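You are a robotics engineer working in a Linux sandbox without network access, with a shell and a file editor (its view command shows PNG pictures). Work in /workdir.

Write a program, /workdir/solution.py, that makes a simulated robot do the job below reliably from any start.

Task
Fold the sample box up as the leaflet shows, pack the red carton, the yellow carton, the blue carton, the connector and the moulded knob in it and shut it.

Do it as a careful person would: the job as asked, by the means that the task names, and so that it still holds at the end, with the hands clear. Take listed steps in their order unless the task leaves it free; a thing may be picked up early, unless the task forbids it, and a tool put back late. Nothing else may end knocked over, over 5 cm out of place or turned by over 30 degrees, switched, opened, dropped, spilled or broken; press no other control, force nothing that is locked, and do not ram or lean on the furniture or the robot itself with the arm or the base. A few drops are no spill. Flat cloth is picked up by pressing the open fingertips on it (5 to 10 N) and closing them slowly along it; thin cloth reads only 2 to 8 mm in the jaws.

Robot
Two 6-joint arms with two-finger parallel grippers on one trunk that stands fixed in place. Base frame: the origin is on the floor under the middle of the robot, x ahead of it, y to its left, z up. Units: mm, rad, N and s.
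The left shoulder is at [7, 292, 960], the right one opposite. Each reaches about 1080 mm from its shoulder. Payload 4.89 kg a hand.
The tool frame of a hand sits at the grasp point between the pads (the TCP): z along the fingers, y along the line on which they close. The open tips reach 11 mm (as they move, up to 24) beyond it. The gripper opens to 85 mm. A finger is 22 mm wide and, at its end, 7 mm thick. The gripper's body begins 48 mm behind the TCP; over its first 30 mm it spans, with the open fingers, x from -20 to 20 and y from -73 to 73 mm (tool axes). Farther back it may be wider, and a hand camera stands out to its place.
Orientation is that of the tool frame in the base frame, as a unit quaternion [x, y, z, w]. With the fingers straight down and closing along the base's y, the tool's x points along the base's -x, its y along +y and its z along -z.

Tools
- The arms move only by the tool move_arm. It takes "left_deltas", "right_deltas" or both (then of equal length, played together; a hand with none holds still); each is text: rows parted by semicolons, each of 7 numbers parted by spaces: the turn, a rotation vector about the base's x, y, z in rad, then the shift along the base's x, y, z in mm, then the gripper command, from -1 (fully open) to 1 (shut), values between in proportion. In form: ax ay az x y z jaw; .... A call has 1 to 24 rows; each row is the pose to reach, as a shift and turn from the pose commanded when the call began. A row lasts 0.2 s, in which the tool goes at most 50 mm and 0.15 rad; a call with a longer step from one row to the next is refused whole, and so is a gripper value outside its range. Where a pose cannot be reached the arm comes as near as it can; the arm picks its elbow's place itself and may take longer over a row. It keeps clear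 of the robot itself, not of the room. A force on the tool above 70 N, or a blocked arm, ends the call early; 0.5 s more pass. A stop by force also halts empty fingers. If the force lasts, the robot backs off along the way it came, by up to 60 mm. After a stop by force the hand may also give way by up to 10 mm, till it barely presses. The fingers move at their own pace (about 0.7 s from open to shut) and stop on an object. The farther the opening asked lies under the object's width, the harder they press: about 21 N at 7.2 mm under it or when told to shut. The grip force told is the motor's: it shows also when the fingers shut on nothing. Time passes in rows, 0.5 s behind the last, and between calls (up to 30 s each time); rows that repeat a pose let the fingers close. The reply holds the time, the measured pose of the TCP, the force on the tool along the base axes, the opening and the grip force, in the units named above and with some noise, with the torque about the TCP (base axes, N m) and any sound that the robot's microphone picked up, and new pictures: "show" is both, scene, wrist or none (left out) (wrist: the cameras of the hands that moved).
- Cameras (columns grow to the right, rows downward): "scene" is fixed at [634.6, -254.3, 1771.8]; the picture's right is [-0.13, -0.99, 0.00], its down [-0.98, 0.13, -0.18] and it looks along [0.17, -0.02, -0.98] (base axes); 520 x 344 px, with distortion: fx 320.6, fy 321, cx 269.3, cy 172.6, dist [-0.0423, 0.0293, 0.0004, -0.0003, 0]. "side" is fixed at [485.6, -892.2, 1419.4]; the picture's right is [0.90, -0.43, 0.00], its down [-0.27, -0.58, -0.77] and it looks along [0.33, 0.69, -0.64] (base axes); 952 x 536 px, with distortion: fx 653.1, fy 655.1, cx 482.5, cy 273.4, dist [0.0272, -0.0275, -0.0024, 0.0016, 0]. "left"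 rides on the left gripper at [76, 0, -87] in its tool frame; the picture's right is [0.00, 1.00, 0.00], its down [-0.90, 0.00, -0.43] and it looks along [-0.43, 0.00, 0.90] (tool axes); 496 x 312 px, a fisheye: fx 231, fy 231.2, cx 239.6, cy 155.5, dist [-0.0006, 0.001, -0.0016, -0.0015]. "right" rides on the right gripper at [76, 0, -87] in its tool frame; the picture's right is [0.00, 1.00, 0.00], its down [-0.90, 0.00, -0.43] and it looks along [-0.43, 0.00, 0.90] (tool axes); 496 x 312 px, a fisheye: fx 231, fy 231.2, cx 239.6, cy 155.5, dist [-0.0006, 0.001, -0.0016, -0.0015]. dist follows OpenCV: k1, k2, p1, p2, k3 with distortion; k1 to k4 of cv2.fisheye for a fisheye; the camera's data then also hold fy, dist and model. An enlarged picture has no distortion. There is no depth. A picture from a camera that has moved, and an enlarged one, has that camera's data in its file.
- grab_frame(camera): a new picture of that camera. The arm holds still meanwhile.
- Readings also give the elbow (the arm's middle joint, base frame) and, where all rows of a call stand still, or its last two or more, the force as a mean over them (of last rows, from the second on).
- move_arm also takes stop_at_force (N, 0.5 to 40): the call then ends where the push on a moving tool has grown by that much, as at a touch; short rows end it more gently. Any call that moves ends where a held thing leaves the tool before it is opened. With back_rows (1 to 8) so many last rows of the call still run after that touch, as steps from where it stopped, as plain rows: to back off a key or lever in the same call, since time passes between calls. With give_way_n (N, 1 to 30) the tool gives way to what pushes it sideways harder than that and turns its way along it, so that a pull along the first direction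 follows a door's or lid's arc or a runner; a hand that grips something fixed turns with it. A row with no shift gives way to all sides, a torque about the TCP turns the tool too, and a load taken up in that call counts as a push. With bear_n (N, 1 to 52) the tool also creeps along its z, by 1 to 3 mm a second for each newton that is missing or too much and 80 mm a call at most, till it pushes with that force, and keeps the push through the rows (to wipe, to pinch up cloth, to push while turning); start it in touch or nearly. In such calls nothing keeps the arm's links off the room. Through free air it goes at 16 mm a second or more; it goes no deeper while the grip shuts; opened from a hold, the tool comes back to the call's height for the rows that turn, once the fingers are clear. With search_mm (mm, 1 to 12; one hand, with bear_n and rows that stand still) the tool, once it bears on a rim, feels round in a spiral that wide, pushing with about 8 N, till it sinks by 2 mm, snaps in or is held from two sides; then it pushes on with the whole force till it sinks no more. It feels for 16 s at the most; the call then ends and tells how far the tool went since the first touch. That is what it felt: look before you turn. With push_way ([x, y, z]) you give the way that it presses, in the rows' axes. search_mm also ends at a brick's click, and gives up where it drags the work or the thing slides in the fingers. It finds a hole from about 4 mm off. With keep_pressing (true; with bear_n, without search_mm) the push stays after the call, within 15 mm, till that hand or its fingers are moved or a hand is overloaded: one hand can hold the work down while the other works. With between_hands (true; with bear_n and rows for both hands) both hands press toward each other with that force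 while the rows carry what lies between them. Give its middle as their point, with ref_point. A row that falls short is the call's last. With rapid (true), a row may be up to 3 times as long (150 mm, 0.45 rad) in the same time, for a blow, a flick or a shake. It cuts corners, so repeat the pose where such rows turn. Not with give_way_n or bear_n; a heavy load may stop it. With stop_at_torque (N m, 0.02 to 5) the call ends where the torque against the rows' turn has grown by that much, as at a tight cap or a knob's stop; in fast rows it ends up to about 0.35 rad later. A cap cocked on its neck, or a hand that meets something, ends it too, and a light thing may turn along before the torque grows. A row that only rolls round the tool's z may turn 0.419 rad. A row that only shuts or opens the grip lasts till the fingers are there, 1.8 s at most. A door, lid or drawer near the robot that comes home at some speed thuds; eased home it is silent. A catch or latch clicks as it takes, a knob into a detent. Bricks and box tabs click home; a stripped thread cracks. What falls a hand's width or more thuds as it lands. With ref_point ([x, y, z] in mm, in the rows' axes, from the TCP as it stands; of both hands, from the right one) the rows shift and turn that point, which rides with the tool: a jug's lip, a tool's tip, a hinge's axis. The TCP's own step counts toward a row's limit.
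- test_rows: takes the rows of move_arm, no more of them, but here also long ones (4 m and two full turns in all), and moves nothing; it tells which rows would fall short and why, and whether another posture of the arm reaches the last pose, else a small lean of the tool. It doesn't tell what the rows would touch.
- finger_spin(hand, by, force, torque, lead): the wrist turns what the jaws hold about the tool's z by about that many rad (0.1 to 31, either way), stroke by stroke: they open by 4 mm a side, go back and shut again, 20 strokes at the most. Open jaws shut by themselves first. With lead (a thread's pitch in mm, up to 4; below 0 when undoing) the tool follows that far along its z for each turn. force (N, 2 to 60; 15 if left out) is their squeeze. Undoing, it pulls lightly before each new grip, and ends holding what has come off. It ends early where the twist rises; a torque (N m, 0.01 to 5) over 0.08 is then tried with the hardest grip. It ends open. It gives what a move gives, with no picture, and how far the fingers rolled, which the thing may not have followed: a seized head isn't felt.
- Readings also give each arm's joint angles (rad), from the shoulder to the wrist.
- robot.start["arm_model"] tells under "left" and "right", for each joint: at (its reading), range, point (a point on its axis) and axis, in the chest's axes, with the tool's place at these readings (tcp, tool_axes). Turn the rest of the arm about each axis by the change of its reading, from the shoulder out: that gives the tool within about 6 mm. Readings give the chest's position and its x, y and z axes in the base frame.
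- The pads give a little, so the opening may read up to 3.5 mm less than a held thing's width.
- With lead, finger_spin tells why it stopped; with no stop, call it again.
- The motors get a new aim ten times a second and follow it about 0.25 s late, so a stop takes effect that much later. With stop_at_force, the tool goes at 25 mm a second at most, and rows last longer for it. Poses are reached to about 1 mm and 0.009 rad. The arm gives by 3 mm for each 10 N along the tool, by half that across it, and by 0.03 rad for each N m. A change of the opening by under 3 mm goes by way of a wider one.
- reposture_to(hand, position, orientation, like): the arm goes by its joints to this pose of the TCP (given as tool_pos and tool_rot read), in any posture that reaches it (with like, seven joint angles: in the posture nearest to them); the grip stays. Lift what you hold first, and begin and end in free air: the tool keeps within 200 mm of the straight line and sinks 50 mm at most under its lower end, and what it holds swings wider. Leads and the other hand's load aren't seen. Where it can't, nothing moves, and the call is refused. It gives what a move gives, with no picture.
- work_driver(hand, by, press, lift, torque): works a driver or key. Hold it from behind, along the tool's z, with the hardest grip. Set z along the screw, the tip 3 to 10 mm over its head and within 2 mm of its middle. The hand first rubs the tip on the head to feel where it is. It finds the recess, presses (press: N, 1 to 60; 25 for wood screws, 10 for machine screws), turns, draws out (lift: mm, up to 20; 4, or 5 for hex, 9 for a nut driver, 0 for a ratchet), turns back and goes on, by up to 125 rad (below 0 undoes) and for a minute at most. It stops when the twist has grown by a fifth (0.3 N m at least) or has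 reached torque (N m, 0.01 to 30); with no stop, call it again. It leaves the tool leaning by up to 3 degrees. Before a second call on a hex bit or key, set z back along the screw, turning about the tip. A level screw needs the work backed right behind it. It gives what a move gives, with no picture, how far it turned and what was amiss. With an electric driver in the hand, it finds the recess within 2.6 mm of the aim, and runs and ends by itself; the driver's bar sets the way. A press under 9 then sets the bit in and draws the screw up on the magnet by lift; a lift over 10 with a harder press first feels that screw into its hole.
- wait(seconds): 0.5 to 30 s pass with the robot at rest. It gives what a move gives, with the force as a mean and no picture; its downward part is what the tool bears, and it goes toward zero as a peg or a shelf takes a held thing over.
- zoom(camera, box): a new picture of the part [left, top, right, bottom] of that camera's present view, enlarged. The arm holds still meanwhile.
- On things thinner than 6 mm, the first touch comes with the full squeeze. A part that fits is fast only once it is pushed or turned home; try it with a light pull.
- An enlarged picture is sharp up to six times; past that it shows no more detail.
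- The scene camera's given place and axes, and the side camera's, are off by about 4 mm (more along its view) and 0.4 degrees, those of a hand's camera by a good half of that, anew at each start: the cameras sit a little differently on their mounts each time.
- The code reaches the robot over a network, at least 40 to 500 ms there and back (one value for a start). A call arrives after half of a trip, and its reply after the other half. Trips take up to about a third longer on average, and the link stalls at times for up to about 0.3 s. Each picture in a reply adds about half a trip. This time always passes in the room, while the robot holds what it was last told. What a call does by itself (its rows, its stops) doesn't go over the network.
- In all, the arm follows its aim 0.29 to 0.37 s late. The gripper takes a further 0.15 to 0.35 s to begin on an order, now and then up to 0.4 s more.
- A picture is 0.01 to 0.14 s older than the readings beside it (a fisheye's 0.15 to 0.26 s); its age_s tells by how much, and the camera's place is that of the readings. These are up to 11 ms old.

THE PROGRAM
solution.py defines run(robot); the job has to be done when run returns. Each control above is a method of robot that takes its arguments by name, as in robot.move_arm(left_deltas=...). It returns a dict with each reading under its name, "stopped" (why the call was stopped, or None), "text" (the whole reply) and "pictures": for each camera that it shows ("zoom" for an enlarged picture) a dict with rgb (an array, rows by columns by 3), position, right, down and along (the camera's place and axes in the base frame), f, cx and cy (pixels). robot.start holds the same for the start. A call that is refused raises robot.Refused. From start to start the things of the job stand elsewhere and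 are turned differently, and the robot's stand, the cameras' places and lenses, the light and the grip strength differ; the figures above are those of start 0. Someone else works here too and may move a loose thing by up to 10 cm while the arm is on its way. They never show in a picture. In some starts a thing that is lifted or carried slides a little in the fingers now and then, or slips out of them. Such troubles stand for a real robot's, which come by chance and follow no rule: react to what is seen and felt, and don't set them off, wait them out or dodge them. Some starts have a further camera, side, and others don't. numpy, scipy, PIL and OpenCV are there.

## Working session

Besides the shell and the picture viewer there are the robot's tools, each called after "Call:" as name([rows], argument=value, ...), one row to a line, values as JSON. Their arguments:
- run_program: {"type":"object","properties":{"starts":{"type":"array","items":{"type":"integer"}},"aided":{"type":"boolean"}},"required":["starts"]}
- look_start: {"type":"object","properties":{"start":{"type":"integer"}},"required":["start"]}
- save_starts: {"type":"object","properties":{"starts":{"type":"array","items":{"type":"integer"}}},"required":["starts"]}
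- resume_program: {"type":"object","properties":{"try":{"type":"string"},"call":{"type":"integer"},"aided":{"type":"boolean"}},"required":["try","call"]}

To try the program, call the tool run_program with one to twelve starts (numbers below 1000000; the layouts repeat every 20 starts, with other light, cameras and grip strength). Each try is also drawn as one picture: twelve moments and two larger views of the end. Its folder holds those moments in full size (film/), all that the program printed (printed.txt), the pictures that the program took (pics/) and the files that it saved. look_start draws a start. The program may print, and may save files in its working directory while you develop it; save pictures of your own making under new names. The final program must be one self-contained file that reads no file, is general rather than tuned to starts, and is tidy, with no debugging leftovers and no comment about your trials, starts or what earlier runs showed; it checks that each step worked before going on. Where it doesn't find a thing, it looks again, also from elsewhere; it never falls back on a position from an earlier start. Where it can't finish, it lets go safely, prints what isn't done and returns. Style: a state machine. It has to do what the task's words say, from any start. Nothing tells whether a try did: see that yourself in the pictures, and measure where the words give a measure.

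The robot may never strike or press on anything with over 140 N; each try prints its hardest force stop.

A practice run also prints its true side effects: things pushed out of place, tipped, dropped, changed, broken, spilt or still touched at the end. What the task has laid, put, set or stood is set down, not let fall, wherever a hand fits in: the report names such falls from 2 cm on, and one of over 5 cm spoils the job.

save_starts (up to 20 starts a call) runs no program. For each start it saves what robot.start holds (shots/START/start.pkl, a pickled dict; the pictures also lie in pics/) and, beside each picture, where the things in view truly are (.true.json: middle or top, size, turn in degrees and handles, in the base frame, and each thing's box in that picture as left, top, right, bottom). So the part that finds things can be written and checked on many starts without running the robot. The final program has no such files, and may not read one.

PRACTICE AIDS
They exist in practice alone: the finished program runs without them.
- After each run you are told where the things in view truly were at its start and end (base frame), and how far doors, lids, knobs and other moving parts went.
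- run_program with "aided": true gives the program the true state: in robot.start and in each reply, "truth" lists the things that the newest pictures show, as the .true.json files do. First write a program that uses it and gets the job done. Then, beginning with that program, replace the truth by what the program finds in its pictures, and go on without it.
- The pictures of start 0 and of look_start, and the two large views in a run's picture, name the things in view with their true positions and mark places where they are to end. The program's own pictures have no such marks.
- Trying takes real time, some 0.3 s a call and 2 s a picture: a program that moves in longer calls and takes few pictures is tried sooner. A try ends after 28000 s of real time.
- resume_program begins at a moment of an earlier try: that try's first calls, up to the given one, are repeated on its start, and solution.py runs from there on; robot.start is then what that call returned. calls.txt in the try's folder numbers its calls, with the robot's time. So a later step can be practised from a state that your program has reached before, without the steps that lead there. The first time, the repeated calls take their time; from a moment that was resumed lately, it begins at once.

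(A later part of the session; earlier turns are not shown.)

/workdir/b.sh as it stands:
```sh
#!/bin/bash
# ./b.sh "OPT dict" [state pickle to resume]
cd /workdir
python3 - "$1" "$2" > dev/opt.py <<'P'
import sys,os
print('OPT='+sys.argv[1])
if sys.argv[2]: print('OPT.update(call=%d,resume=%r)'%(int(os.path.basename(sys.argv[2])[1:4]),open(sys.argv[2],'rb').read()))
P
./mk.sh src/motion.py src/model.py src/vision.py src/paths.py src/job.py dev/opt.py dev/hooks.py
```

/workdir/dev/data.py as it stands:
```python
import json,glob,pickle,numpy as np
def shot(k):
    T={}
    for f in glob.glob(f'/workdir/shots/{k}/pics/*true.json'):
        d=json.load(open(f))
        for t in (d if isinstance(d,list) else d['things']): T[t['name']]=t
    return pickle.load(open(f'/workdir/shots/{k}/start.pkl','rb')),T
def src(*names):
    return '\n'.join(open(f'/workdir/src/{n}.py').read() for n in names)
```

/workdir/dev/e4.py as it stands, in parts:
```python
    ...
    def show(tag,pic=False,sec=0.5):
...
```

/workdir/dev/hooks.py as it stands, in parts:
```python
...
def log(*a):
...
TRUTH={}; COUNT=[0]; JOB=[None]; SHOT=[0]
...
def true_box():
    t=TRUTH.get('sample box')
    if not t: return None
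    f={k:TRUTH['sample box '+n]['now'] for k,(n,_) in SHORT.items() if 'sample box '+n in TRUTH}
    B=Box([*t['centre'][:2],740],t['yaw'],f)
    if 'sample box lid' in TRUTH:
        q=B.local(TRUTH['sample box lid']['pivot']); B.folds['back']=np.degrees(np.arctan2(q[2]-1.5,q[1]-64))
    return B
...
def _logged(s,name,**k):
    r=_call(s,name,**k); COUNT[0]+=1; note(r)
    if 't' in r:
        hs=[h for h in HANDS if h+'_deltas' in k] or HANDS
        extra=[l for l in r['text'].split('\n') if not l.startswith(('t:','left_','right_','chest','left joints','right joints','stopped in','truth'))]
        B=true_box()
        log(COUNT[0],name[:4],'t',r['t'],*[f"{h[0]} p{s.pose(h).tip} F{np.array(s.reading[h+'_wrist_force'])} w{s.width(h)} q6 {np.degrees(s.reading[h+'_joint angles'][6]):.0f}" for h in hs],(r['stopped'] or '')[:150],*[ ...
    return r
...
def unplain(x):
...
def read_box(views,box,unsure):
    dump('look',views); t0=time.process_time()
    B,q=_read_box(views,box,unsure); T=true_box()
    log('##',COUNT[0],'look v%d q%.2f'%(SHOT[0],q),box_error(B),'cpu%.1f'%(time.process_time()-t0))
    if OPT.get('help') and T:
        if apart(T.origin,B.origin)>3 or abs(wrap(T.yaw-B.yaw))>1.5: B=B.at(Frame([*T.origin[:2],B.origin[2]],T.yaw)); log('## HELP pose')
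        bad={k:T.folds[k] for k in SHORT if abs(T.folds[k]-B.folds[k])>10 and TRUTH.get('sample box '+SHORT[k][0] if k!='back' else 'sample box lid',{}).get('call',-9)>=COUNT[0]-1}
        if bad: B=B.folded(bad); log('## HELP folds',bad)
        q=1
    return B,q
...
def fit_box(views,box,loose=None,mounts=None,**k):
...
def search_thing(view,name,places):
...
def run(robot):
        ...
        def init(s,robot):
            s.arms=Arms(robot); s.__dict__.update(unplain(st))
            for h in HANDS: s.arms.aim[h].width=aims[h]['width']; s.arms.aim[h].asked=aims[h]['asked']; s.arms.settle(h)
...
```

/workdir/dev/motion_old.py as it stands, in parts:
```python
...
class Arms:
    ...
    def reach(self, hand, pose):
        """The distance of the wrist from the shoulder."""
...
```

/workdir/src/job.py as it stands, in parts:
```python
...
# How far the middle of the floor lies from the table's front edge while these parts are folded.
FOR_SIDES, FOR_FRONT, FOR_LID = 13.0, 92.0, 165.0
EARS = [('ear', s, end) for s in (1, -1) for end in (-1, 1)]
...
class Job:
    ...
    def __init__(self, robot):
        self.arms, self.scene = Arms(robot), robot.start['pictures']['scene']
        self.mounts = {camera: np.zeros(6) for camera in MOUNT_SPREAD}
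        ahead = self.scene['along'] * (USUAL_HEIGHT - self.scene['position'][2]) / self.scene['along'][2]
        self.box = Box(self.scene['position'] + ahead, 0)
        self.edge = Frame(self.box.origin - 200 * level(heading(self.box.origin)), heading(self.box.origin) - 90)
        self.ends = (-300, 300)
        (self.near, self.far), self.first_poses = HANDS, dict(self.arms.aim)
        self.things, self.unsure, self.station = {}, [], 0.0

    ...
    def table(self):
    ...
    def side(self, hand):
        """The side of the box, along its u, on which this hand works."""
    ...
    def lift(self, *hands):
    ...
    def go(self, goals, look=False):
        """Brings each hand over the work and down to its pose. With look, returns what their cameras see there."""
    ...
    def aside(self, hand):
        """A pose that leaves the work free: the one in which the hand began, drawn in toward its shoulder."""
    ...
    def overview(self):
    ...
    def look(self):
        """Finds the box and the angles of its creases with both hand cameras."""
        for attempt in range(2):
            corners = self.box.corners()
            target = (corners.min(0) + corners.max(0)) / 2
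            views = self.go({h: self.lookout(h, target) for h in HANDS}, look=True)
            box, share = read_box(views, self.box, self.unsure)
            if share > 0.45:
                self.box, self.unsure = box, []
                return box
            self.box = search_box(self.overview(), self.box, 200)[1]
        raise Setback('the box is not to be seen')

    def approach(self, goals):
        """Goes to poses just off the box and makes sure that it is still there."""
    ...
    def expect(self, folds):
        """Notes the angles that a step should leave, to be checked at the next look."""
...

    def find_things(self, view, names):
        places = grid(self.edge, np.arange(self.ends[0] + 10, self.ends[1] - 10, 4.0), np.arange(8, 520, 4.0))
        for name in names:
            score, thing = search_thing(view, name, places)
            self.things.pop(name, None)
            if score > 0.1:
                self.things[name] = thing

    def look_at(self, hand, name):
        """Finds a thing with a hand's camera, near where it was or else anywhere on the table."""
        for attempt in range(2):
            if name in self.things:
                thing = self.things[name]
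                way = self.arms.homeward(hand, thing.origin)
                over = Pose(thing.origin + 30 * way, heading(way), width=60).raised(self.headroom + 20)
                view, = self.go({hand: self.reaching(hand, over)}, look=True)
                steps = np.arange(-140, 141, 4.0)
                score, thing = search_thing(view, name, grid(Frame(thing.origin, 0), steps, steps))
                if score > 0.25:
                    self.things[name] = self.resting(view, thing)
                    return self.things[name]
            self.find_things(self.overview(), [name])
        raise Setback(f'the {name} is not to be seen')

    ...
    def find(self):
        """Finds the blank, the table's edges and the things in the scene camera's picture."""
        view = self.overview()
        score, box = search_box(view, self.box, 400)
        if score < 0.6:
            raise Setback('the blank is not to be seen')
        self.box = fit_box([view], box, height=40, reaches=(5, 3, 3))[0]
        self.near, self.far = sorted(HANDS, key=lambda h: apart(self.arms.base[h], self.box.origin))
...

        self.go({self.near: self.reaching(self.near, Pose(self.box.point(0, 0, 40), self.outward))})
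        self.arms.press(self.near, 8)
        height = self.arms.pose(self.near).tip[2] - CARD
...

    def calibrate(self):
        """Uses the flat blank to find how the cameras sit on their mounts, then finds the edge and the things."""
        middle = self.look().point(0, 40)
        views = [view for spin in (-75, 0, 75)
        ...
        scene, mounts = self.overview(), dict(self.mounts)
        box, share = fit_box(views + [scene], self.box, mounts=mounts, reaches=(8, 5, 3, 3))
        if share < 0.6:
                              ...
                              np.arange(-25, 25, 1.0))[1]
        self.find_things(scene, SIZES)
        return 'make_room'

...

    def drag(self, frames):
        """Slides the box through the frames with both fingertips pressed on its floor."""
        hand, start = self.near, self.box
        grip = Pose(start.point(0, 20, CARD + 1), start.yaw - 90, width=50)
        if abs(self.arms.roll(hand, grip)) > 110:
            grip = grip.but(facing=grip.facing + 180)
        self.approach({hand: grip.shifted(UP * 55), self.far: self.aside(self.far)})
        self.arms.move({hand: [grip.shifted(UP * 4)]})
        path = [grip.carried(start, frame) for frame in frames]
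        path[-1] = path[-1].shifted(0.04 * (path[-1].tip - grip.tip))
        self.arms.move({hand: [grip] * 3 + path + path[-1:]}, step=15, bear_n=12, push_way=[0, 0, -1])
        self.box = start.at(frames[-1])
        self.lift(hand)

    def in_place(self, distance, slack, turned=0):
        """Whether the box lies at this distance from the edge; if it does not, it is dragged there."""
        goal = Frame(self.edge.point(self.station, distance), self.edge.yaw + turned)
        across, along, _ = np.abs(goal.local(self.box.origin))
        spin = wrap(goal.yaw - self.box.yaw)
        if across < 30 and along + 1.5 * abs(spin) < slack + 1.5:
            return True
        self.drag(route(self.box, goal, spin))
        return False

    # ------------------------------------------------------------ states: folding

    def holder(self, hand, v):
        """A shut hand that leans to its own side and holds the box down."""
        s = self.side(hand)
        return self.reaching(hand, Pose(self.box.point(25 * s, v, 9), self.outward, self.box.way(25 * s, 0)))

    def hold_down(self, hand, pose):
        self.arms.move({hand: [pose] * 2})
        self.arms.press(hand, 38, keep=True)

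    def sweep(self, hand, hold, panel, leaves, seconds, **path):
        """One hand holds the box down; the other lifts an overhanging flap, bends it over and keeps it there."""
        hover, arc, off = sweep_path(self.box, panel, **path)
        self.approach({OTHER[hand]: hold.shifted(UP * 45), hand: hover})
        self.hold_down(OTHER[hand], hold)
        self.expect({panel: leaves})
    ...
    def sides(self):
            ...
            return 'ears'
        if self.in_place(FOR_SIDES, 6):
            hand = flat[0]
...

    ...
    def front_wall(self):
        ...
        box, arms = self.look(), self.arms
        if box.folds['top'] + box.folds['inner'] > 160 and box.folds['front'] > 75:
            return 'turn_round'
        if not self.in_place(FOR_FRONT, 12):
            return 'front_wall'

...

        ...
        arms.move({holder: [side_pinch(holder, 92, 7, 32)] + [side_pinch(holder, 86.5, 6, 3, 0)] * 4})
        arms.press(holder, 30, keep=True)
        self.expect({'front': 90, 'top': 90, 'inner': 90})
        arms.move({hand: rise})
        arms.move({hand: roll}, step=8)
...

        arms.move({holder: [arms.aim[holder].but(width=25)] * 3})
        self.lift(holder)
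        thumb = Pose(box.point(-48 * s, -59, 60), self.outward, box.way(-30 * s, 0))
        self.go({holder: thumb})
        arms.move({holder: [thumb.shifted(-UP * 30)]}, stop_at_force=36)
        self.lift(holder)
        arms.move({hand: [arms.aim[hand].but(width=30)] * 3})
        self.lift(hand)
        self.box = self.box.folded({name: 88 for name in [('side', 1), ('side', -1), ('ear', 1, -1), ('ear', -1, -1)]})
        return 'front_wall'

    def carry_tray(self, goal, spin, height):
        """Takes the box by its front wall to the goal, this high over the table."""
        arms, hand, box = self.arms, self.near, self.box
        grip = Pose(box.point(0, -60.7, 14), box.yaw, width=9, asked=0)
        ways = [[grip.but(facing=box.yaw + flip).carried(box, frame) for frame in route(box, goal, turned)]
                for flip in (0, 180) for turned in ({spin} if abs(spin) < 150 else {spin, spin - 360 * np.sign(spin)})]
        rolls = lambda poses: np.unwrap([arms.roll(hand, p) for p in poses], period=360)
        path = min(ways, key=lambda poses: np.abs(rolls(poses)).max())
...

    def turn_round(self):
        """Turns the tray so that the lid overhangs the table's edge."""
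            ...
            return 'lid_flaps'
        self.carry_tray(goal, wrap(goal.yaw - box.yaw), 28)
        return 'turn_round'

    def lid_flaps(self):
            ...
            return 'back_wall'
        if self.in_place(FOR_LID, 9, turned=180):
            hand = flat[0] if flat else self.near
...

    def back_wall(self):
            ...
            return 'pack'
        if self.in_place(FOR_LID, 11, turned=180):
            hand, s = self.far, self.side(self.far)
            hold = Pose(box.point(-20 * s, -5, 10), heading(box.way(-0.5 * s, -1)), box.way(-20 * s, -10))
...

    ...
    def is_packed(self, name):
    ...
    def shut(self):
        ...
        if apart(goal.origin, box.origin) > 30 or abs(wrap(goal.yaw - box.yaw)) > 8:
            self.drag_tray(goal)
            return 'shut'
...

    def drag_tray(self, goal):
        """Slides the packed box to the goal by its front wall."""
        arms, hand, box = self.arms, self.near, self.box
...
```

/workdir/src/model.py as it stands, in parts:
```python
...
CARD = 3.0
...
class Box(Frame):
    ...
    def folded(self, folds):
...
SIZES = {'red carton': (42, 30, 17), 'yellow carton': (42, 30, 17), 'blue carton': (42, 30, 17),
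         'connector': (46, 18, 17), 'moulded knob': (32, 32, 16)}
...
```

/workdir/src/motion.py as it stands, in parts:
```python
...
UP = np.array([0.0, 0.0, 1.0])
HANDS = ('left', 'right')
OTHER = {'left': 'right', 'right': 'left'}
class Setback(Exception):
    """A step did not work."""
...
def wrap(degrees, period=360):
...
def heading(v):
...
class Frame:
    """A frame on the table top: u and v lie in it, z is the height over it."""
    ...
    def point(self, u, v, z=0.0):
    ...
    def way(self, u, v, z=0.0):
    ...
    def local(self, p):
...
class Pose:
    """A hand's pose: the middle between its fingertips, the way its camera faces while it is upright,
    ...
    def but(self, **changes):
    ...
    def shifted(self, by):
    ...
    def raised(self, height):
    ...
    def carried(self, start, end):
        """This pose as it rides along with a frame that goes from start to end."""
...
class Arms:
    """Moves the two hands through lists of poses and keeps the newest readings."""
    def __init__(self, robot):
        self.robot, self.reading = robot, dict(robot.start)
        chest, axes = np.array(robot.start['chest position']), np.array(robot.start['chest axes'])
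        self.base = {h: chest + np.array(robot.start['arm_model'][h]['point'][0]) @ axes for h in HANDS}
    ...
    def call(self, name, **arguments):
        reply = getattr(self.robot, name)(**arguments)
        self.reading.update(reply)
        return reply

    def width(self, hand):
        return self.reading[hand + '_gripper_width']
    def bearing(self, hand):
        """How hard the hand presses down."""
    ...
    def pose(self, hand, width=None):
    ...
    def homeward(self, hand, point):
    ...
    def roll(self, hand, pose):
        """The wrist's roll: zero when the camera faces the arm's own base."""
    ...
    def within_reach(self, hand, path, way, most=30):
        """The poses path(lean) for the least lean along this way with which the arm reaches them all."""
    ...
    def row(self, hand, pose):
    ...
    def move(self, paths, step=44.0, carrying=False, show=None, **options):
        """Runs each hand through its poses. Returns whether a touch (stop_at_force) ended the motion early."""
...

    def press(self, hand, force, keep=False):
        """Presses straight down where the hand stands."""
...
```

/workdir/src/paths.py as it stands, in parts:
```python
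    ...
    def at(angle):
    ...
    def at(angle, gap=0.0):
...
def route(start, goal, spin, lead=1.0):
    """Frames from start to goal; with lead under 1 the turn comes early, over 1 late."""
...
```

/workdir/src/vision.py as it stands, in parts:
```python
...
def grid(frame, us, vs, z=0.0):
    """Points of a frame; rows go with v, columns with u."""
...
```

```bash
cd /workdir
grep -E "^(7[0-9]|8[0-8]) " runs/037_start8/log.txt | cut -c1-250 | sed 's/the commanded pose.*|/|/; s/ +/ /g'; echo;  grep -E "^(9[5-9]|10[0-9]|11[0-2]) " runs/037_start9/log.txt | sed -E 's/the commanded pose.*\|/|/; s/ +/ /g' | cut -c1-250; grep -E "^(1[4-9]|2[0-9]|3[0-5]) " runs/037_start9/log.txt | sed -E 's/the commanded pose.*\|/|/; s/ +/ /g' | cut -c1-150
```

```text
70 move t 212.4 l p[690.4 -79.2 796.9] F[ 0.5  0.4 -0.2] w32.3 q6 28 r p[ 505.7 -198.8  743.7] F[-0.3 -0.2 -1.1] w0.0 q6 -78  | Ls76 Rs77 LF78 RF76 LB80 RB80 bw179
71 move t 214.8 l p[691.5 -85.3 749. ] F[0.1 0.7 1.4] w2.8 q6 28  | Ls88 Rs77 LF78 RF76 LB80 RB80 bw179
72 move t 216.8 l p[691.6 -85.6 747.6] F[-7.9  6.2 31.3] w2.8 q6 28  | Ls88 Rs77 LF78 RF76 LB80 RB80 bw179
73 move t 220.5 r p[ 603.4 -202.   819.7] F[-1.7 -1.   0.1] w0.0 q6 -80  | Ls90 Rs75 LF89 RF86 LB80 RB80 fw80 wt8 iw7 bw179
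74 move t 224.1 r p[ 649.2 -202.1  789.8] F[-2.6 -0.6  6.2] w0.0 q6 -82  | Ls87 Rs76 LF109 RF96 LB80 RB80 fw92 wt23 iw66 bw179
75 move t 225.6 r p[ 628.2 -201.9  784.5] F[0.8 0.4 2.7] w44.2 q6 -82  | Ls87 Rs78 LF89 RF89 LB80 RB80 fw87 wt31 iw67 bw179
76 move t 227.9 r p[ 631.3 -202.   778.2] F[-0.1 -0.3  2. ] w33.4 q6 -82 stopped in row 6 (right hand): the held thing left the tool; | Ls87 Rs80 LF90 RF91 LB80 RB80 fw89 wt23 iw91 bw179
77 move t 229.3 r p[ 629.7 -201.9  771.9] F[ 1.3 -2.3 11.8] w33.4 q6 -81  | Ls87 Rs81 LF90 RF90 LB80 RB80 fw89 wt25 iw98 bw179
78 move t 231.6 r p[ 626.9 -201.4  765. ] F[ 5.5 -1.  15.8] w24.9 q6 -82  | Ls87 Rs83 LF90 RF89 LB80 RB80 fw89 wt30 iw111 bw179
79 move t 233.8 r p[ 619.1 -201.3  756.3] F[5.9 0.2 6.9] w12.1 q6 -81  | Ls87 Rs86 LF90 RF90 LB80 RB80 fw91 wt50 iw122 bw179
80 move t 235.8 r p[ 617.7 -201.   754.8] F[ 2.3 -0.2  4.2] w9.1 q6 -81  | Ls87 Rs87 LF90 RF90 LB80 RB80 fw91 wt58 iw122 bw179
81 move t 237.5 r p[ 617.8 -201.1  754.6] F[-5.1 -1.9 28.4] w9.1 q6 -81  | Ls87 Rs87 LF90 RF90 LB80 RB80 fw91 wt59 iw121 bw179
82 move t 239.3 l p[691.4 -85.8 740. ] F[-3.   1.6 18.8] w26.3 q6 28  | Ls87 Rs87 LF90 RF90 LB80 RB80 fw91 wt60 iw120 bw179
83 move t 241.7 l p[691.8 -85.4 835.9] F[-0.1  0.3 -0.5] w24.9 q6 28  | Ls88 Rs87 LF90 RF90 LB80 RB80 fw91 wt60 iw119 bw179
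84 move t 244.4 l p[ 619.2 -122.8  799.7] F[ 0.   0.8 -0.9] w0.2 q6 28  | Ls88 Rs88 LF90 RF90 LB80 RB80 fw91 wt60 iw119 bw179
85 move t 246.4 l p[ 619.6 -122.8  786.2] F[-6.8  2.4 33.3] w0.2 q6 28  | Ls88 Rs88 LF90 RF90 LB80 RB80 fw90 wt68 iw112 bw179
86 move t 248.7 l p[ 619.7 -122.8  850.6] F[ 0.5  0.2 -0.3] w0.2 q6 28  | Ls88 Rs88 LF90 RF90 LB80 RB80 fw90 wt70 iw110 bw179
87 move t 250.1 r p[ 617.1 -200.6  742. ] F[-0.9 -0.9  5.6] w30.3 q6 -81  | Ls87 Rs87 LF89 RF89 LB80 RB80 fw87 wt53 iw99 bw178
88 move t 251.5 r p[ 618.1 -202.9  848.4] F[-0.7  0.4  0. ] w30.3 q6 -81  | Ls87 Rs87 LF89 RF89 LB80 RB80 fw87 wt49 iw99 bw178

95 move t 270.2 l p[745.6 -35.4 798. ] F[-0.7 0.1 0.2] w31.8 q6 23 r p[ 558.9 -154.8 746.6] F[-0.3 0. -0.3] w0.0 q6 -74 | Ls76 Rs76 LF79 RF81 LB80 RB81 bw179
96 move t 272.6 l p[745.5 -40.6 747.3] F[-0.5 0.2 0.5] w2.9 q6 24 | Ls88 Rs76 LF79 RF81 LB80 RB81 bw179
97 move t 274.7 l p[746.5 -41. 742.4] F[-4.1 3.1 27.4] w2.9 q6 24 | Ls87 Rs76 LF79 RF81 LB80 RB81 bw179
98 move t 278.3 r p[ 656.9 -155.9 818.5] F[-1.9 -0.6 0.6] w0.0 q6 -76 | Ls88 Rs76 LF88 RF86 LB80 RB81 fw80 wt7 iw6 bw179
99 move t 281.9 r p[ 701.6 -156.3 789.2] F[-4.3 -0.3 8.3] w0.0 q6 -78 | Ls87 Rs76 LF107 RF95 LB80 RB81 fw92 wt23 iw66 bw179
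100 move t 283.3 r p[ 681.2 -155.7 783.8] F[-0.8 -0.3 3.3] w44.0 q6 -78 | Ls87 Rs78 LF90 RF95 LB80 RB81 fw91 wt32 iw64 bw179
101 move t 285.3 r p[ 684.3 -155.9 777. ] F[ 2.6 -0.2 15.2] w35.7 q6 -78 | Ls87 Rs79 LF89 RF89 LB80 RB81 fw88 wt24 iw92 bw179
102 move t 286.7 r p[ 681.4 -155.8 772. ] F[ 4.3 -0.4 25.3] w27.6 q6 -78 | Ls87 Rs81 LF89 RF89 LB80 RB81 fw89 wt25 iw103 bw179
103 move t 288.5 r p[ 678.2 -155.6 765.4] F[13.5 0.5 16.9] w22.7 q6 -78 | Ls87 Rs83 LF89 RF89 LB80 RB81 fw89 wt32 iw111 bw179
104 move t 290.9 r p[ 674. -155.7 759.3] F[6. 0.5 5. ] w14.6 q6 -77 | Ls87 Rs86 LF90 RF90 LB80 RB81 fw90 wt44 iw121 bw179
105 move t 292.6 r p[ 671.5 -155.8 756.6] F[-7.2 -1.9 23.1] w9.5 q6 -77 | Ls87 Rs87 LF90 RF90 LB80 RB81 fw91 wt57 iw122 bw179
106 move t 294.9 l p[747.1 -40.5 738.8] F[ 0.3 2.9 24.2] w30.7 q6 24 | Ls87 Rs87 LF90 RF90 LB80 RB81 fw91 wt60 iw119 bw179
107 move t 297.2 l p[745.1 -40.2 829.3] F[-0.4 -0.2 -0.2] w24.4 q6 23 | Ls88 Rs87 LF90 RF90 LB80 RB81 fw91 wt60 iw119 bw179
108 move t 299.8 l p[673.1 -77.9 800.7] F[-0.4 -0.2 -0.3] w0.0 q6 23 | Ls88 Rs87 LF90 RF90 LB80 RB81 fw91 wt61 iw119 bw179
109 move t 301.8 l p[674.6 -77.9 784.9] F[-4.9 2.1 28.5] w0.0 q6 22 heard: click, click | Ls89 Rs89 LF90 RF90 LB80 RB81 fw91 wt82 iw98 bw179
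110 move t 303.1 l p[673.5 -77.6 849.5] F[-0.5 1. 0.7] w0.0 q6 22 | Ls89 Rs89 LF90 RF90 LB80 RB81 fw90 wt84 iw97 bw179
111 move t 304.5 r p[ 671.1 -156.2 743.3] F[ 0.9 -0.4 0. ] w29.7 q6 -77 | Ls89 Rs89 LF90 RF90 LB80 RB81 fw89 wt82 iw97 bw179
112 move t 305.9 r p[ 670.5 -156.4 848.9] F[-1. 0.1 0.2] w29.7 q6 -77 | Ls89 Rs89 LF90 RF90 LB80 RB81 fw89 wt82 iw97 bw179
14 move t 43.2 l p[ 410.7 153.1 1067.2] F[-0.9 -0.4 0.2] w0.0 q6 19 r p[ 829.9 -276.7 795.5] F[ 0. 0.6 -1.1] w50.6 q6 -3 | 
15 move t 44.8 r p[ 827.9 -277.9 747.5] F[-0.2 0.4 0.2] w50.6 q6 -4 | 
16 move t 50.4 r p[ 690.8 -142.8 742.9] F[ 3.7 -3.2 12.4] w52.0 q6 12 | 
17 move t 51.8 r p[ 670.6 -122.8 742.8] F[ 2.8 -3.2 11.9] w51.7 q6 15 | 
18 move t 53.0 r p[ 667.9 -122.8 765.3] F[ 0. -0.3 0.5] w49.7 q6 15 stopped in row 3 (right hand): the held thing left the tool; | 
19 move t 54.2 r p[ 667.3 -120.8 850.5] F[ 0. 0.6 -0.8] w49.7 q6 15 | 
20 move t 57.9 l p[665.9 -18.7 899.1] F[ 0.7 -0.5 0.1] w0.0 q6 -44 r p[ 666.4 -234.7 902.2] F[-0.5 -0.1 -0.5] w0.0 q6 -65 | 
21 move t 62.3 l p[ 411.4 153.5 1068.4] F[ 0.6 0.3 -0.2] w0.0 q6 19 r p[ 692.2 -160.6 795.4] F[ 0.4 0.8 -0.3] w50.4 q6 17 | 
22 move t 63.9 r p[ 693.1 -161.5 747.8] F[-0.8 0.3 -0.4] w50.4 q6 18 | 
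23 move t 66.3 r p[ 676. -127.5 742.9] F[ 1.6 -2.7 12. ] w51.6 q6 14 | 
24 move t 67.6 r p[ 674.1 -127.2 766.9] F[-0.5 -0.4 0.1] w63.8 q6 14 stopped in row 3 (right hand): the held thing left the tool; | 
25 move t 68.8 r p[ 673.3 -124.4 849.5] F[0. 0. 0.1] w50.0 q6 14 | 
26 move t 72.4 l p[665.9 -19.3 898.9] F[ 0. 0.1 -0.2] w0.0 q6 -44 r p[ 666. -236.6 902.5] F[-0.2 -0.8 -0.1] w0.0 q6 -65 | 
27 move t 76.7 l p[ 410.9 153.3 1067.3] F[ 0.6 0. -0.3] w0.0 q6 19 r p[ 678.1 -133.7 796.6] F[0.7 0.4 0.1] w50.3 q6 19 | 
28 move t 78.4 r p[ 678. -132.8 746.4] F[ 0.2 0.4 -0.3] w50.9 q6 19 | 
29 move t 81.2 r p[ 675.4 -127. 743.2] F[ 2.3 -2.1 10.8] w50.9 q6 14 | 
30 move t 82.6 r p[ 673.3 -126.7 843.1] F[-0.5 0.6 -0.4] w50.0 q6 14 | 
31 move t 86.3 l p[666.6 -18.4 900.6] F[ 0.6 -0.7 0.2] w0.0 q6 -44 r p[ 666.7 -234.6 904. ] F[0. 0.5 0.9] w0.0 q6 -65 | 
32 move t 90.5 l p[ 411. 154.3 1067.2] F[-0.2 -0.3 0.4] w0.0 q6 19 r p[ 676.4 -129.7 795.1] F[-0.3 -0.5 0.3] w50.8 q6 18 | 
33 move t 92.1 r p[ 675.1 -129.2 747.9] F[0. 0.5 0.5] w50.8 q6 18 | 
34 move t 94.3 r p[ 675.6 -127.5 743.1] F[ 2.1 -2.8 10.7] w51.4 q6 15 | 
35 move t 95.6 r p[ 674. -126.4 766.7] F[-0.2 0.1 0.4] w64.3 q6 14 stopped in row 3 (right hand): the held thing left the tool; | 
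```

View /workdir/runs/037_start9/film.png

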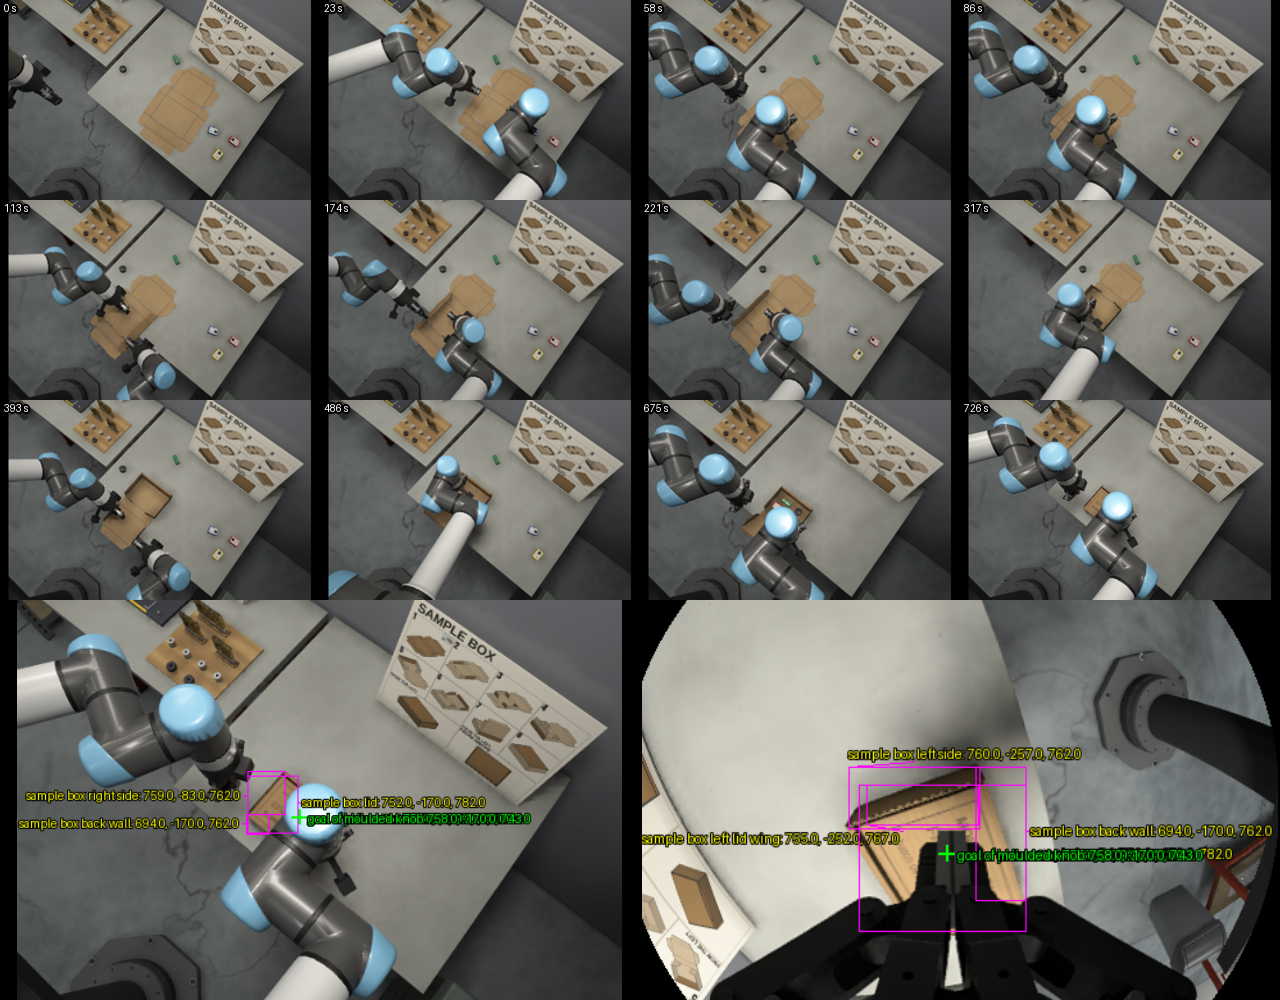

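```bash
cd /workdir && python3 - <<'E'
p='src/motion.py'; s=open(p).read()
a=s.index("    def press(self, hand, force")
s=s[:a]+'''    def press(self, hands, force, keep=False):
        """Presses straight down where the hands stand."""
        for _ in range(4):
            self.move({h: [self.aim[h]] * 6 for h in hands}, bear_n=force, push_way=[0, 0, -1],
                      **({'keep_pressing': True} if keep else {}))
            if all(self.bearing(h) > 0.6 * force for h in hands):
                return
        raise Setback('nothing bears the hand where it presses')
'''
s=s.replace('''        self.reading.update(reply)
''','''        self.reading.update(reply)
        self.calls += 1
        self.clicks += reply['text'].count('click')
''').replace('''        self.robot, self.reading = robot, dict(robot.start)
''','''        self.robot, self.reading, self.calls, self.clicks = robot, dict(robot.start), 0, 0
''')
open(p,'w').write(s)

p='src/job.py'; s=open(p).read()
def swap(a,b,new):
    global s
    i=s.index(a); j=s.index(b,i); s=s[:i]+new+s[j:]
s=s.replace("self.things, self.unsure, self.station = {}, [], 0.0","self.things, self.unsure, self.station, self.locked, self.last_look = {}, [], 0.0, False, None")
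s=s.replace("press(self.near, 8)","press([self.near], 8)").replace("press(hand, 38","press([hand], 38").replace("press(holder, 30","press([holder], 30")
s=s.replace('''        """Finds the box and the angles of its creases with both hand cameras."""
''','''        """Finds the box and the angles of its creases with both hand cameras."""
        if self.last_look == self.arms.calls:
            return self.box
''').replace("self.box, self.unsure = box, []","self.box, self.unsure, self.last_look = box, [], self.arms.calls")
swap("    def find_things(","    def look_at(",'''    def find_things(self, views, names):
        places = grid(self.edge, np.arange(self.ends[0] + 10, self.ends[1] - 10, 4.0), np.arange(8, 480, 4.0))
        for name in names:
            score, thing = max((search_thing(view, name, places) for view in views), key=lambda found: found[0])
            self.things.pop(name, None)
            if score > 0.2:
                self.things[name] = thing

''')
s=s.replace("self.find_things(self.overview(), [name])","self.find_things([self.overview()], [name])")
s=s.replace("self.find_things(scene, SIZES)","self.find_things([scene] + views[2:4], SIZES)")
s=s.replace("middle = self.look().point(0, 40)","middle = self.box.point(0, 40)")
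s=s.replace("fit_box(views + [scene], self.box, mounts=mounts, reaches=(8, 5, 3, 3))","fit_box(views + [scene], fit_box(views, self.box)[0], mounts=mounts, reaches=(8, 5, 3, 3))")
swap("    def drag(self, frames):","    # ------------------------------------------------------------ states: folding",'''    def drag(self, frames):
        """Slides the flat blank through the frames with a fingertip pressed on each side flap."""
        arms, start, paths = self.arms, self.box, {}
        for hand in HANDS:
            s = self.side(hand)
            tips = [frame.point(104 * s, 0, CARD + 8) for frame in frames]
            tips[-1] = tips[-1] + 0.03 * (tips[-1] - tips[0])
            facing = heading(start.way(s, 0) + frames[-1].way(s, 0))
            paths[hand] = arms.within_reach(hand, lambda lean: [Pose(tip, facing, lean) for tip in tips],
                                            arms.homeward(hand, start.origin))
        self.approach({h: path[0].shifted(UP * 45) for h, path in paths.items()})
        arms.move({h: path[:1] for h, path in paths.items()})
        arms.press(HANDS, 9)
        self.box = start.at(frames[-1])
        arms.move({h: path[1:] for h, path in paths.items()}, bear_n=9, push_way=[0, 0, -1])
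        self.lift(*HANDS)

    def carry(self, goal, height=0):
        """Takes the box by a raised wall to the goal, sliding it or this high over the table."""
        arms, hand, box = self.arms, self.near, self.box
        if self.locked:
            grip = Pose(box.point(0, -60.7, 14 if height else 25), box.yaw, width=9, asked=0)
            over = grip.but(width=26)
        else:
            hand = max((self.near, self.far), key=lambda h: box.folds['side', self.side(h)] > 60)
            grip = Pose(box.point(86.5 * self.side(hand), 0, 10), box.yaw - 90, width=3, asked=0)
            over = Pose(box.point(92 * self.side(hand), 0, 10), box.yaw - 90, width=32)
        spin = wrap(goal.yaw - box.yaw)
        ways = [(flip, route(box, goal, turned)) for flip in (0, 180)
                for turned in ([spin] if abs(spin) < 150 else [spin, spin - 360 * np.sign(spin)])]
        poses = lambda flip, frames: [grip.but(facing=grip.facing + flip).carried(box, frame) for frame in frames]
        flip, frames = min(ways, key=lambda way: np.abs(np.unwrap([arms.roll(hand, p) for p in poses(*way)],
                                                                  period=360)).max())
        path, over = poses(flip, frames), over.but(facing=over.facing + flip)
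        self.approach({hand: over.raised(self.table + 62), OTHER[hand]: self.aside(OTHER[hand])})
        arms.move({hand: [over] + path[:1] * 4})
        if abs(arms.width(hand) - grip.width) > 0.3 * grip.width + 1:
            raise Setback('the wall is not in the jaws')
        self.things.update({name: thing.at(Frame(goal.point(*box.local(thing.origin)), thing.yaw + spin))
                            for name, thing in self.things.items() if self.is_packed(name)})
        self.box = box.at(goal)
        # Lifted, the box is held tilted so that its lid stays clear of the table.
        arms.move({hand: [p.but(lean=frame.way(0, -4 if height else 0)).shifted(UP * height)
                          for p, frame in zip(path, frames)]}, carrying=True)
        arms.move({hand: [path[-1].shifted(UP * height / 7), path[-1]] + [over.carried(box, goal)] * 4}, step=10)
        self.lift(hand)

    def in_place(self, distance, slack, turned=0):
        """Whether the box lies at this distance from the edge; if it does not, it is brought there."""
        goal = Frame(self.edge.point(self.station, distance), self.edge.yaw + turned)
        across, along, _ = np.abs(goal.local(self.box.origin))
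        spin = wrap(goal.yaw - self.box.yaw)
        if across < 35 and along + 1.5 * abs(spin) < slack:
            return True
        if max(self.box.folds['side', s] for s in (1, -1)) > 60:
            self.carry(goal)
        else:
            self.drag(route(self.box, goal, spin))
        return False

''')
s=s.replace("FOR_SIDES, FOR_FRONT, FOR_LID = 13.0, 92.0, 165.0","FOR_SIDES, FOR_FRONT, FOR_LID = 10.0, 92.0, 165.0").replace("in_place(FOR_SIDES, 6)","in_place(FOR_SIDES, 11)").replace("in_place(FOR_FRONT, 12)","in_place(FOR_FRONT, 15)").replace("in_place(FOR_LID, 9,","in_place(FOR_LID, 11,").replace("in_place(FOR_LID, 11, turned=180):\n            hand, s = self.far","in_place(FOR_LID, 13, turned=180):\n            hand, s = self.far")
s=s.replace("if box.folds['top'] + box.folds['inner'] > 160 and box.folds['front'] > 75:","if self.locked:")
s=s.replace("        self.expect({'front': 90, 'top': 90, 'inner': 90})\n","        clicks = arms.clicks\n")
swap("        arms.move({holder: [arms.aim[holder].but(width=25)] * 3})","    def turn_round(",'''        arms.move({holder: [arms.aim[holder].but(width=25)] * 3})
        self.lift(holder)
        thumb = Pose(box.point(-48 * s, -59, 58), self.outward, box.way(-30 * s, 0))
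        self.go({holder: thumb})
        arms.move({hand: [arms.aim[hand].but(width=9, asked=8)] * 3, holder: [thumb.shifted(-UP * 4)]})
        for _ in range(2):
            arms.press([holder], 46, keep=True)
        self.locked = arms.clicks > clicks
        arms.move({hand: [arms.aim[hand].but(width=30)] * 3})
        self.lift(hand)
        self.lift(holder)
        self.box = box.folded({name: 89 for name in [('side', 1), ('side', -1), ('ear', 1, -1), ('ear', -1, -1),
                                                     'front', 'top', 'inner']})
        if not self.locked:
            raise Setback('the tabs have not clicked home')
        return 'front_wall'

''')
s=s.replace("self.carry_tray(goal, wrap(goal.yaw - box.yaw), 28)","self.carry(goal, 28)").replace("self.drag_tray(goal)","self.carry(goal)")
swap("\n    def drag_tray(","\n\nSTEPS","")
open(p,'w').write(s)
p='dev/hooks.py'; s=open(p).read()
s=s.replace("s.arms=Arms(robot); s.__dict__.update(unplain(st))","s.arms=Arms(robot); s.locked=False; s.__dict__.update(unplain(st)); s.last_look=None")
s=s.replace("abs(T.folds[k]-B.folds[k])>10 and","abs(T.folds[k]-B.folds[k])>20 and abs(T.folds[k])<170 and")
s=s.replace("B.folds['back']=np.degrees(np.arctan2(q[2]-1.5,q[1]-64))","B.folds['back']=np.degrees(np.arctan2(q[2]-1.5,q[1]-64))*(TRUTH['sample box lid']['call']>=t['call'])")
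s=s.replace("p{s.pose(h).tip}","p{s.pose(h,min(85,s.width(h))).tip}")
open(p,'w').write(s)
E
cat > lg.sh <<'E'
#!/bin/bash
cd /workdir; for d in $(ls -d runs/*|tail -${1:-1}); do echo $d; python3 dev/brief.py $d/log.txt; done; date
E
cat > dev/brief.py <<'E'
import sys,re
out=[]; last=None; qs=[]; errs=[]
def flush():
    global qs,errs
for l in open(sys.argv[1]):
    l=re.sub(r' +',' ',l.strip())
    m=re.match(r'## ---- call (\d+) t(\d+) (\w+)',l)
    if m: out.append(('\n' if m[3]!=last else ' ')+('%s@%s'%(m[3],m[1]) if m[3]!=last else '@'+m[1])); last=m[3]; continue
    m=re.match(r'## \d+ look v(\d+) q([\d.]+) (?:err \[ ?(\S+) (\S+) ?\] (\S+))?',l)
    if m:
        e=max(abs(float(m[3])),abs(float(m[4])),abs(float(m[5]))) if m[3] else 0
        out.append(' L%s'%m[2][1:]+('' if e<2 and float(m[2])>0.5 else '(v%s %s %s %s)'%(m[1],m[3],m[4],m[5]))); continue
    m=re.match(r'## \d+ guard v(\d+) q([\d.]+) (\[.*?\]) (.*?) true shift(.*)',l)
    if m:
        if m[4]!='ok' or float(m[2])<0.35: out.append(' G(v%s q%s %s %s%s)'%(m[1],m[2],m[3],m[4],m[5]))
        continue
    m=re.match(r'## \d+ (search|fit) v(\d+) (?:(\w+) )?q([\d.]+) (\w+)(.*)',l)
    if m:
        e=re.search(r'err \[ ?(\S+) (\S+) ?\] (\S+)',m[6]); bad=e and (max(abs(float(e[1])),abs(float(e[2])))>3 or abs(float(e[3]))>6)
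        if last!='calibrate' and (bad or float(m[4])<0.35): out.append(' %s(v%s %s %s q%s %s)'%(m[1],m[2],m[3] or '',m[5],m[4],e[0] if e else ''))
        continue
    if l.startswith('## calib'): out.append(' '+l[9:].split(' z7')[0]); continue
    if l.startswith('##'):
        if not(last=='calibrate' and 'HELP thing' in l): out.append(' {'+l[3:160]+'}')
        continue
    m=re.search(r'(heard: [^|]*|stopped in row[^;|]*|(left|right) hand out of reach[^|]*|the \w+ \w+ leant[^|]*)',l)
    if m and 'as much as was asked' not in m[0]: out.append(' <%s %s>'%(l.split()[0],m[0][:130].strip()))
    elif not re.match(r'\d+ ',l): out.append('\n'+l)
    if re.match(r'\d+ ',l): tail=l.split('|')[-1]
print(''.join(out).strip(),'\n  ',tail)
E
./lg.sh 1; ./b.sh "dict(help=1,setbacks=1,until='turn_round')" runs/037_start8/s063_front_wall.pkl
```

```text
runs/037_start9
find@0
calibrate@7 L.56 q0.78 err [ 0.3 -0.4] 0.4
make_room@13 <18 stopped in row 3 (right hand): the held thing left the tool>
sides@19 L.74 <24 stopped in row 3 (right hand): the held thing left the tool> @25 L.73 @30 L.77 <35 stopped in row 3 (right hand): the held thing left the tool> @36 L.70 @44 L.70 <49 stopped in row 3 (right hand): the held thing left the tool> @50 L.76 <55 stopped in row 3 (right hand): the held thing left the tool> @56 L.67 @64 L.65
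ears@65 L.57 @76 L.65 @87 L.60
front_wall@88 L.69 @93 L.66 <109 heard: click, click> @112 L.69 {HELP folds {'top': 81.8}}
turn_round@113 L.65 @121 L.62
lid_flaps@123 L.66 @131 L.63 @139 L.62 {HELP folds {('ear', -1, 1): 80.3}} G(v42 q0.28 [0.4 0.3] ok [ 0.3 -0.2]) @147 L.63
back_wall@148 L.63 @157 L.69
pack@158 L.65 @171 L.62 @183 L.60 @196 L.62 @207 L.63 @219 L.68 @231 L.66
shut@232 L.66 @238 L.71 {HELP folds {'inner': 101.0}} @257 L.50(v86 -0.3 1.8 0.4) {end call 258 t726} 
    Ls89 Rs89 LF90 RF90 LB89 RB89 fw90 wt76 iw103 bw87 lid93 tk86 Lw89 Rw91
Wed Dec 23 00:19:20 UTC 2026
```

Call:
resume_program(try="037_start8", call=63, aided=true)

```text
start 8: the program ran to its end; ended at 262 s after 28 calls; force stops 0; side effects: none; picture: runs/038_start8/film.png
truly, at the start (base frame, mm): sample box middle [744.0, -184.0, 741.0], turned -94.0 degrees; red carton middle [942.0, -517.0, 748.0], turned -93.0 degrees; sample box inside top [745.0, -184.0, 743.0], turned -94.0 degrees; yellow carton middle [650.0, -349.0, 748.0], turned -66.0 degrees; blue carton middle [853.0, -366.0, 748.0], turned -17.0 degrees; connector middle [943.0, -33.0, 748.0], turned 4.0 degrees; moulded knob middle [761.0, 34.0, 748.0], turned 83.0 degrees; sample box left front ear middle [665.0, -71.0, 741.0], turned to -0.0 degrees (shut 90.0, open 0.0); sample box right front ear middle [650.0, -285.0, 741.0], turned to -0.0 degrees (shut 90.0, open 0.0); sample box left side middle [752.0, -77.0, 741.0], turned to 0.0 degrees (shut 90.0, open 0.0); sample box inner wall middle [612.0, -175.0, 741.0], turned to 0.0 degrees (shut 90.0, open 0.0); sample box wall top middle [635.0, -176.0, 741.0], turned to -0.0 degrees (shut 90.0, open 0.0); sample box right side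 middle [736.0, -291.0, 741.0], turned to 0.0 degrees (shut 90.0, open 0.0); sample box front wall middle [659.0, -178.0, 741.0], turned to -0.0 degrees (shut 90.0, open 0.0); sample box right back ear middle [820.0, -297.0, 741.0], turned to 0.0 degrees (shut 90.0, open 0.0); sample box left back ear middle [835.0, -84.0, 741.0], turned to 0.0 degrees (shut 90.0, open 0.0)
truly, at the end (base frame, mm): sample box middle [683.0, -177.0, 742.0], turned -90.0 degrees; red carton middle [942.0, -517.0, 748.0], turned -93.0 degrees; sample box inside top [685.0, -177.0, 743.0], turned -90.0 degrees; yellow carton middle [650.0, -349.0, 748.0], turned -66.0 degrees; blue carton middle [853.0, -366.0, 748.0], turned -17.0 degrees; connector middle [943.0, -33.0, 748.0], turned 4.0 degrees; moulded knob middle [761.0, 34.0, 748.0], turned 83.0 degrees; sample box left back ear middle [748.0, -113.0, 762.0], turned to 80.2 degrees (shut 90.0, open 0.0); sample box right back ear middle [748.0, -241.0, 762.0], turned to 79.9 degrees (shut 90.0, open 0.0); sample box left side middle [684.0, -90.0, 762.0], turned to 89.1 degrees (shut 90.0, open 0.0); sample box right side middle [683.0, -264.0, 762.0], turned to 89.1 degrees (shut 90.0, open 0.0); sample box left front ear middle [623.0, -115.0, 762.0], turned to 89.5 degrees (shut 90.0, open 0.0); sample box right front ear middle [622.0, -238.0, 762.0], turned to 89.5 degrees (shut 90.0, open 0.0); sample box wall top middle [622.0, -177.0, 783.0], turned to 88.2 degrees (shut 90.0, open 0.0); sample box back wall middle [768.0, -177.0, 742.0], turned to -0.1 degrees (shut 90.0, open 0.0); sample box left lid wing middle [851.0, -81.0, 742.0], turned to 0.2 degrees (shut 90.0, open 0.0)
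truly, parts that move: sample box left front ear turns from 90 (shut) to 0 (open) degrees: -0 at the start, -6 to 141.5 on the way, 89.5 at the end; sample box right front ear turns from 90 (shut) to 0 (open) degrees: -0 at the start, -8.2 to 137.3 on the way, 89.5 at the end; sample box left side turns from 90 (shut) to 0 (open) degrees: 0 at the start, 0 to 137.2 on the way, 89.1 at the end; sample box inner wall turns from 90 (shut) to 0 (open) degrees: 0 at the start, 0 to 122.5 on the way, 90.8 at the end; sample box wall top turns from 90 (shut) to 0 (open) degrees: -0 at the start, -0 to 89.5 on the way, 88.2 at the end; sample box right side turns from 90 (shut) to 0 (open) degrees: 0 at the start, 0 to 138.3 on the way, 89.1 at the end; sample box front wall turns from 90 (shut) to 0 (open) degrees: -0 at the start, -1.7 to 91.7 on the way, 89.3 at the end; sample box right back ear turns from 90 (shut) to 0 (open) degrees: 0 at the start, -8.2 to 143.3 on the way, 79.9 at the end
```

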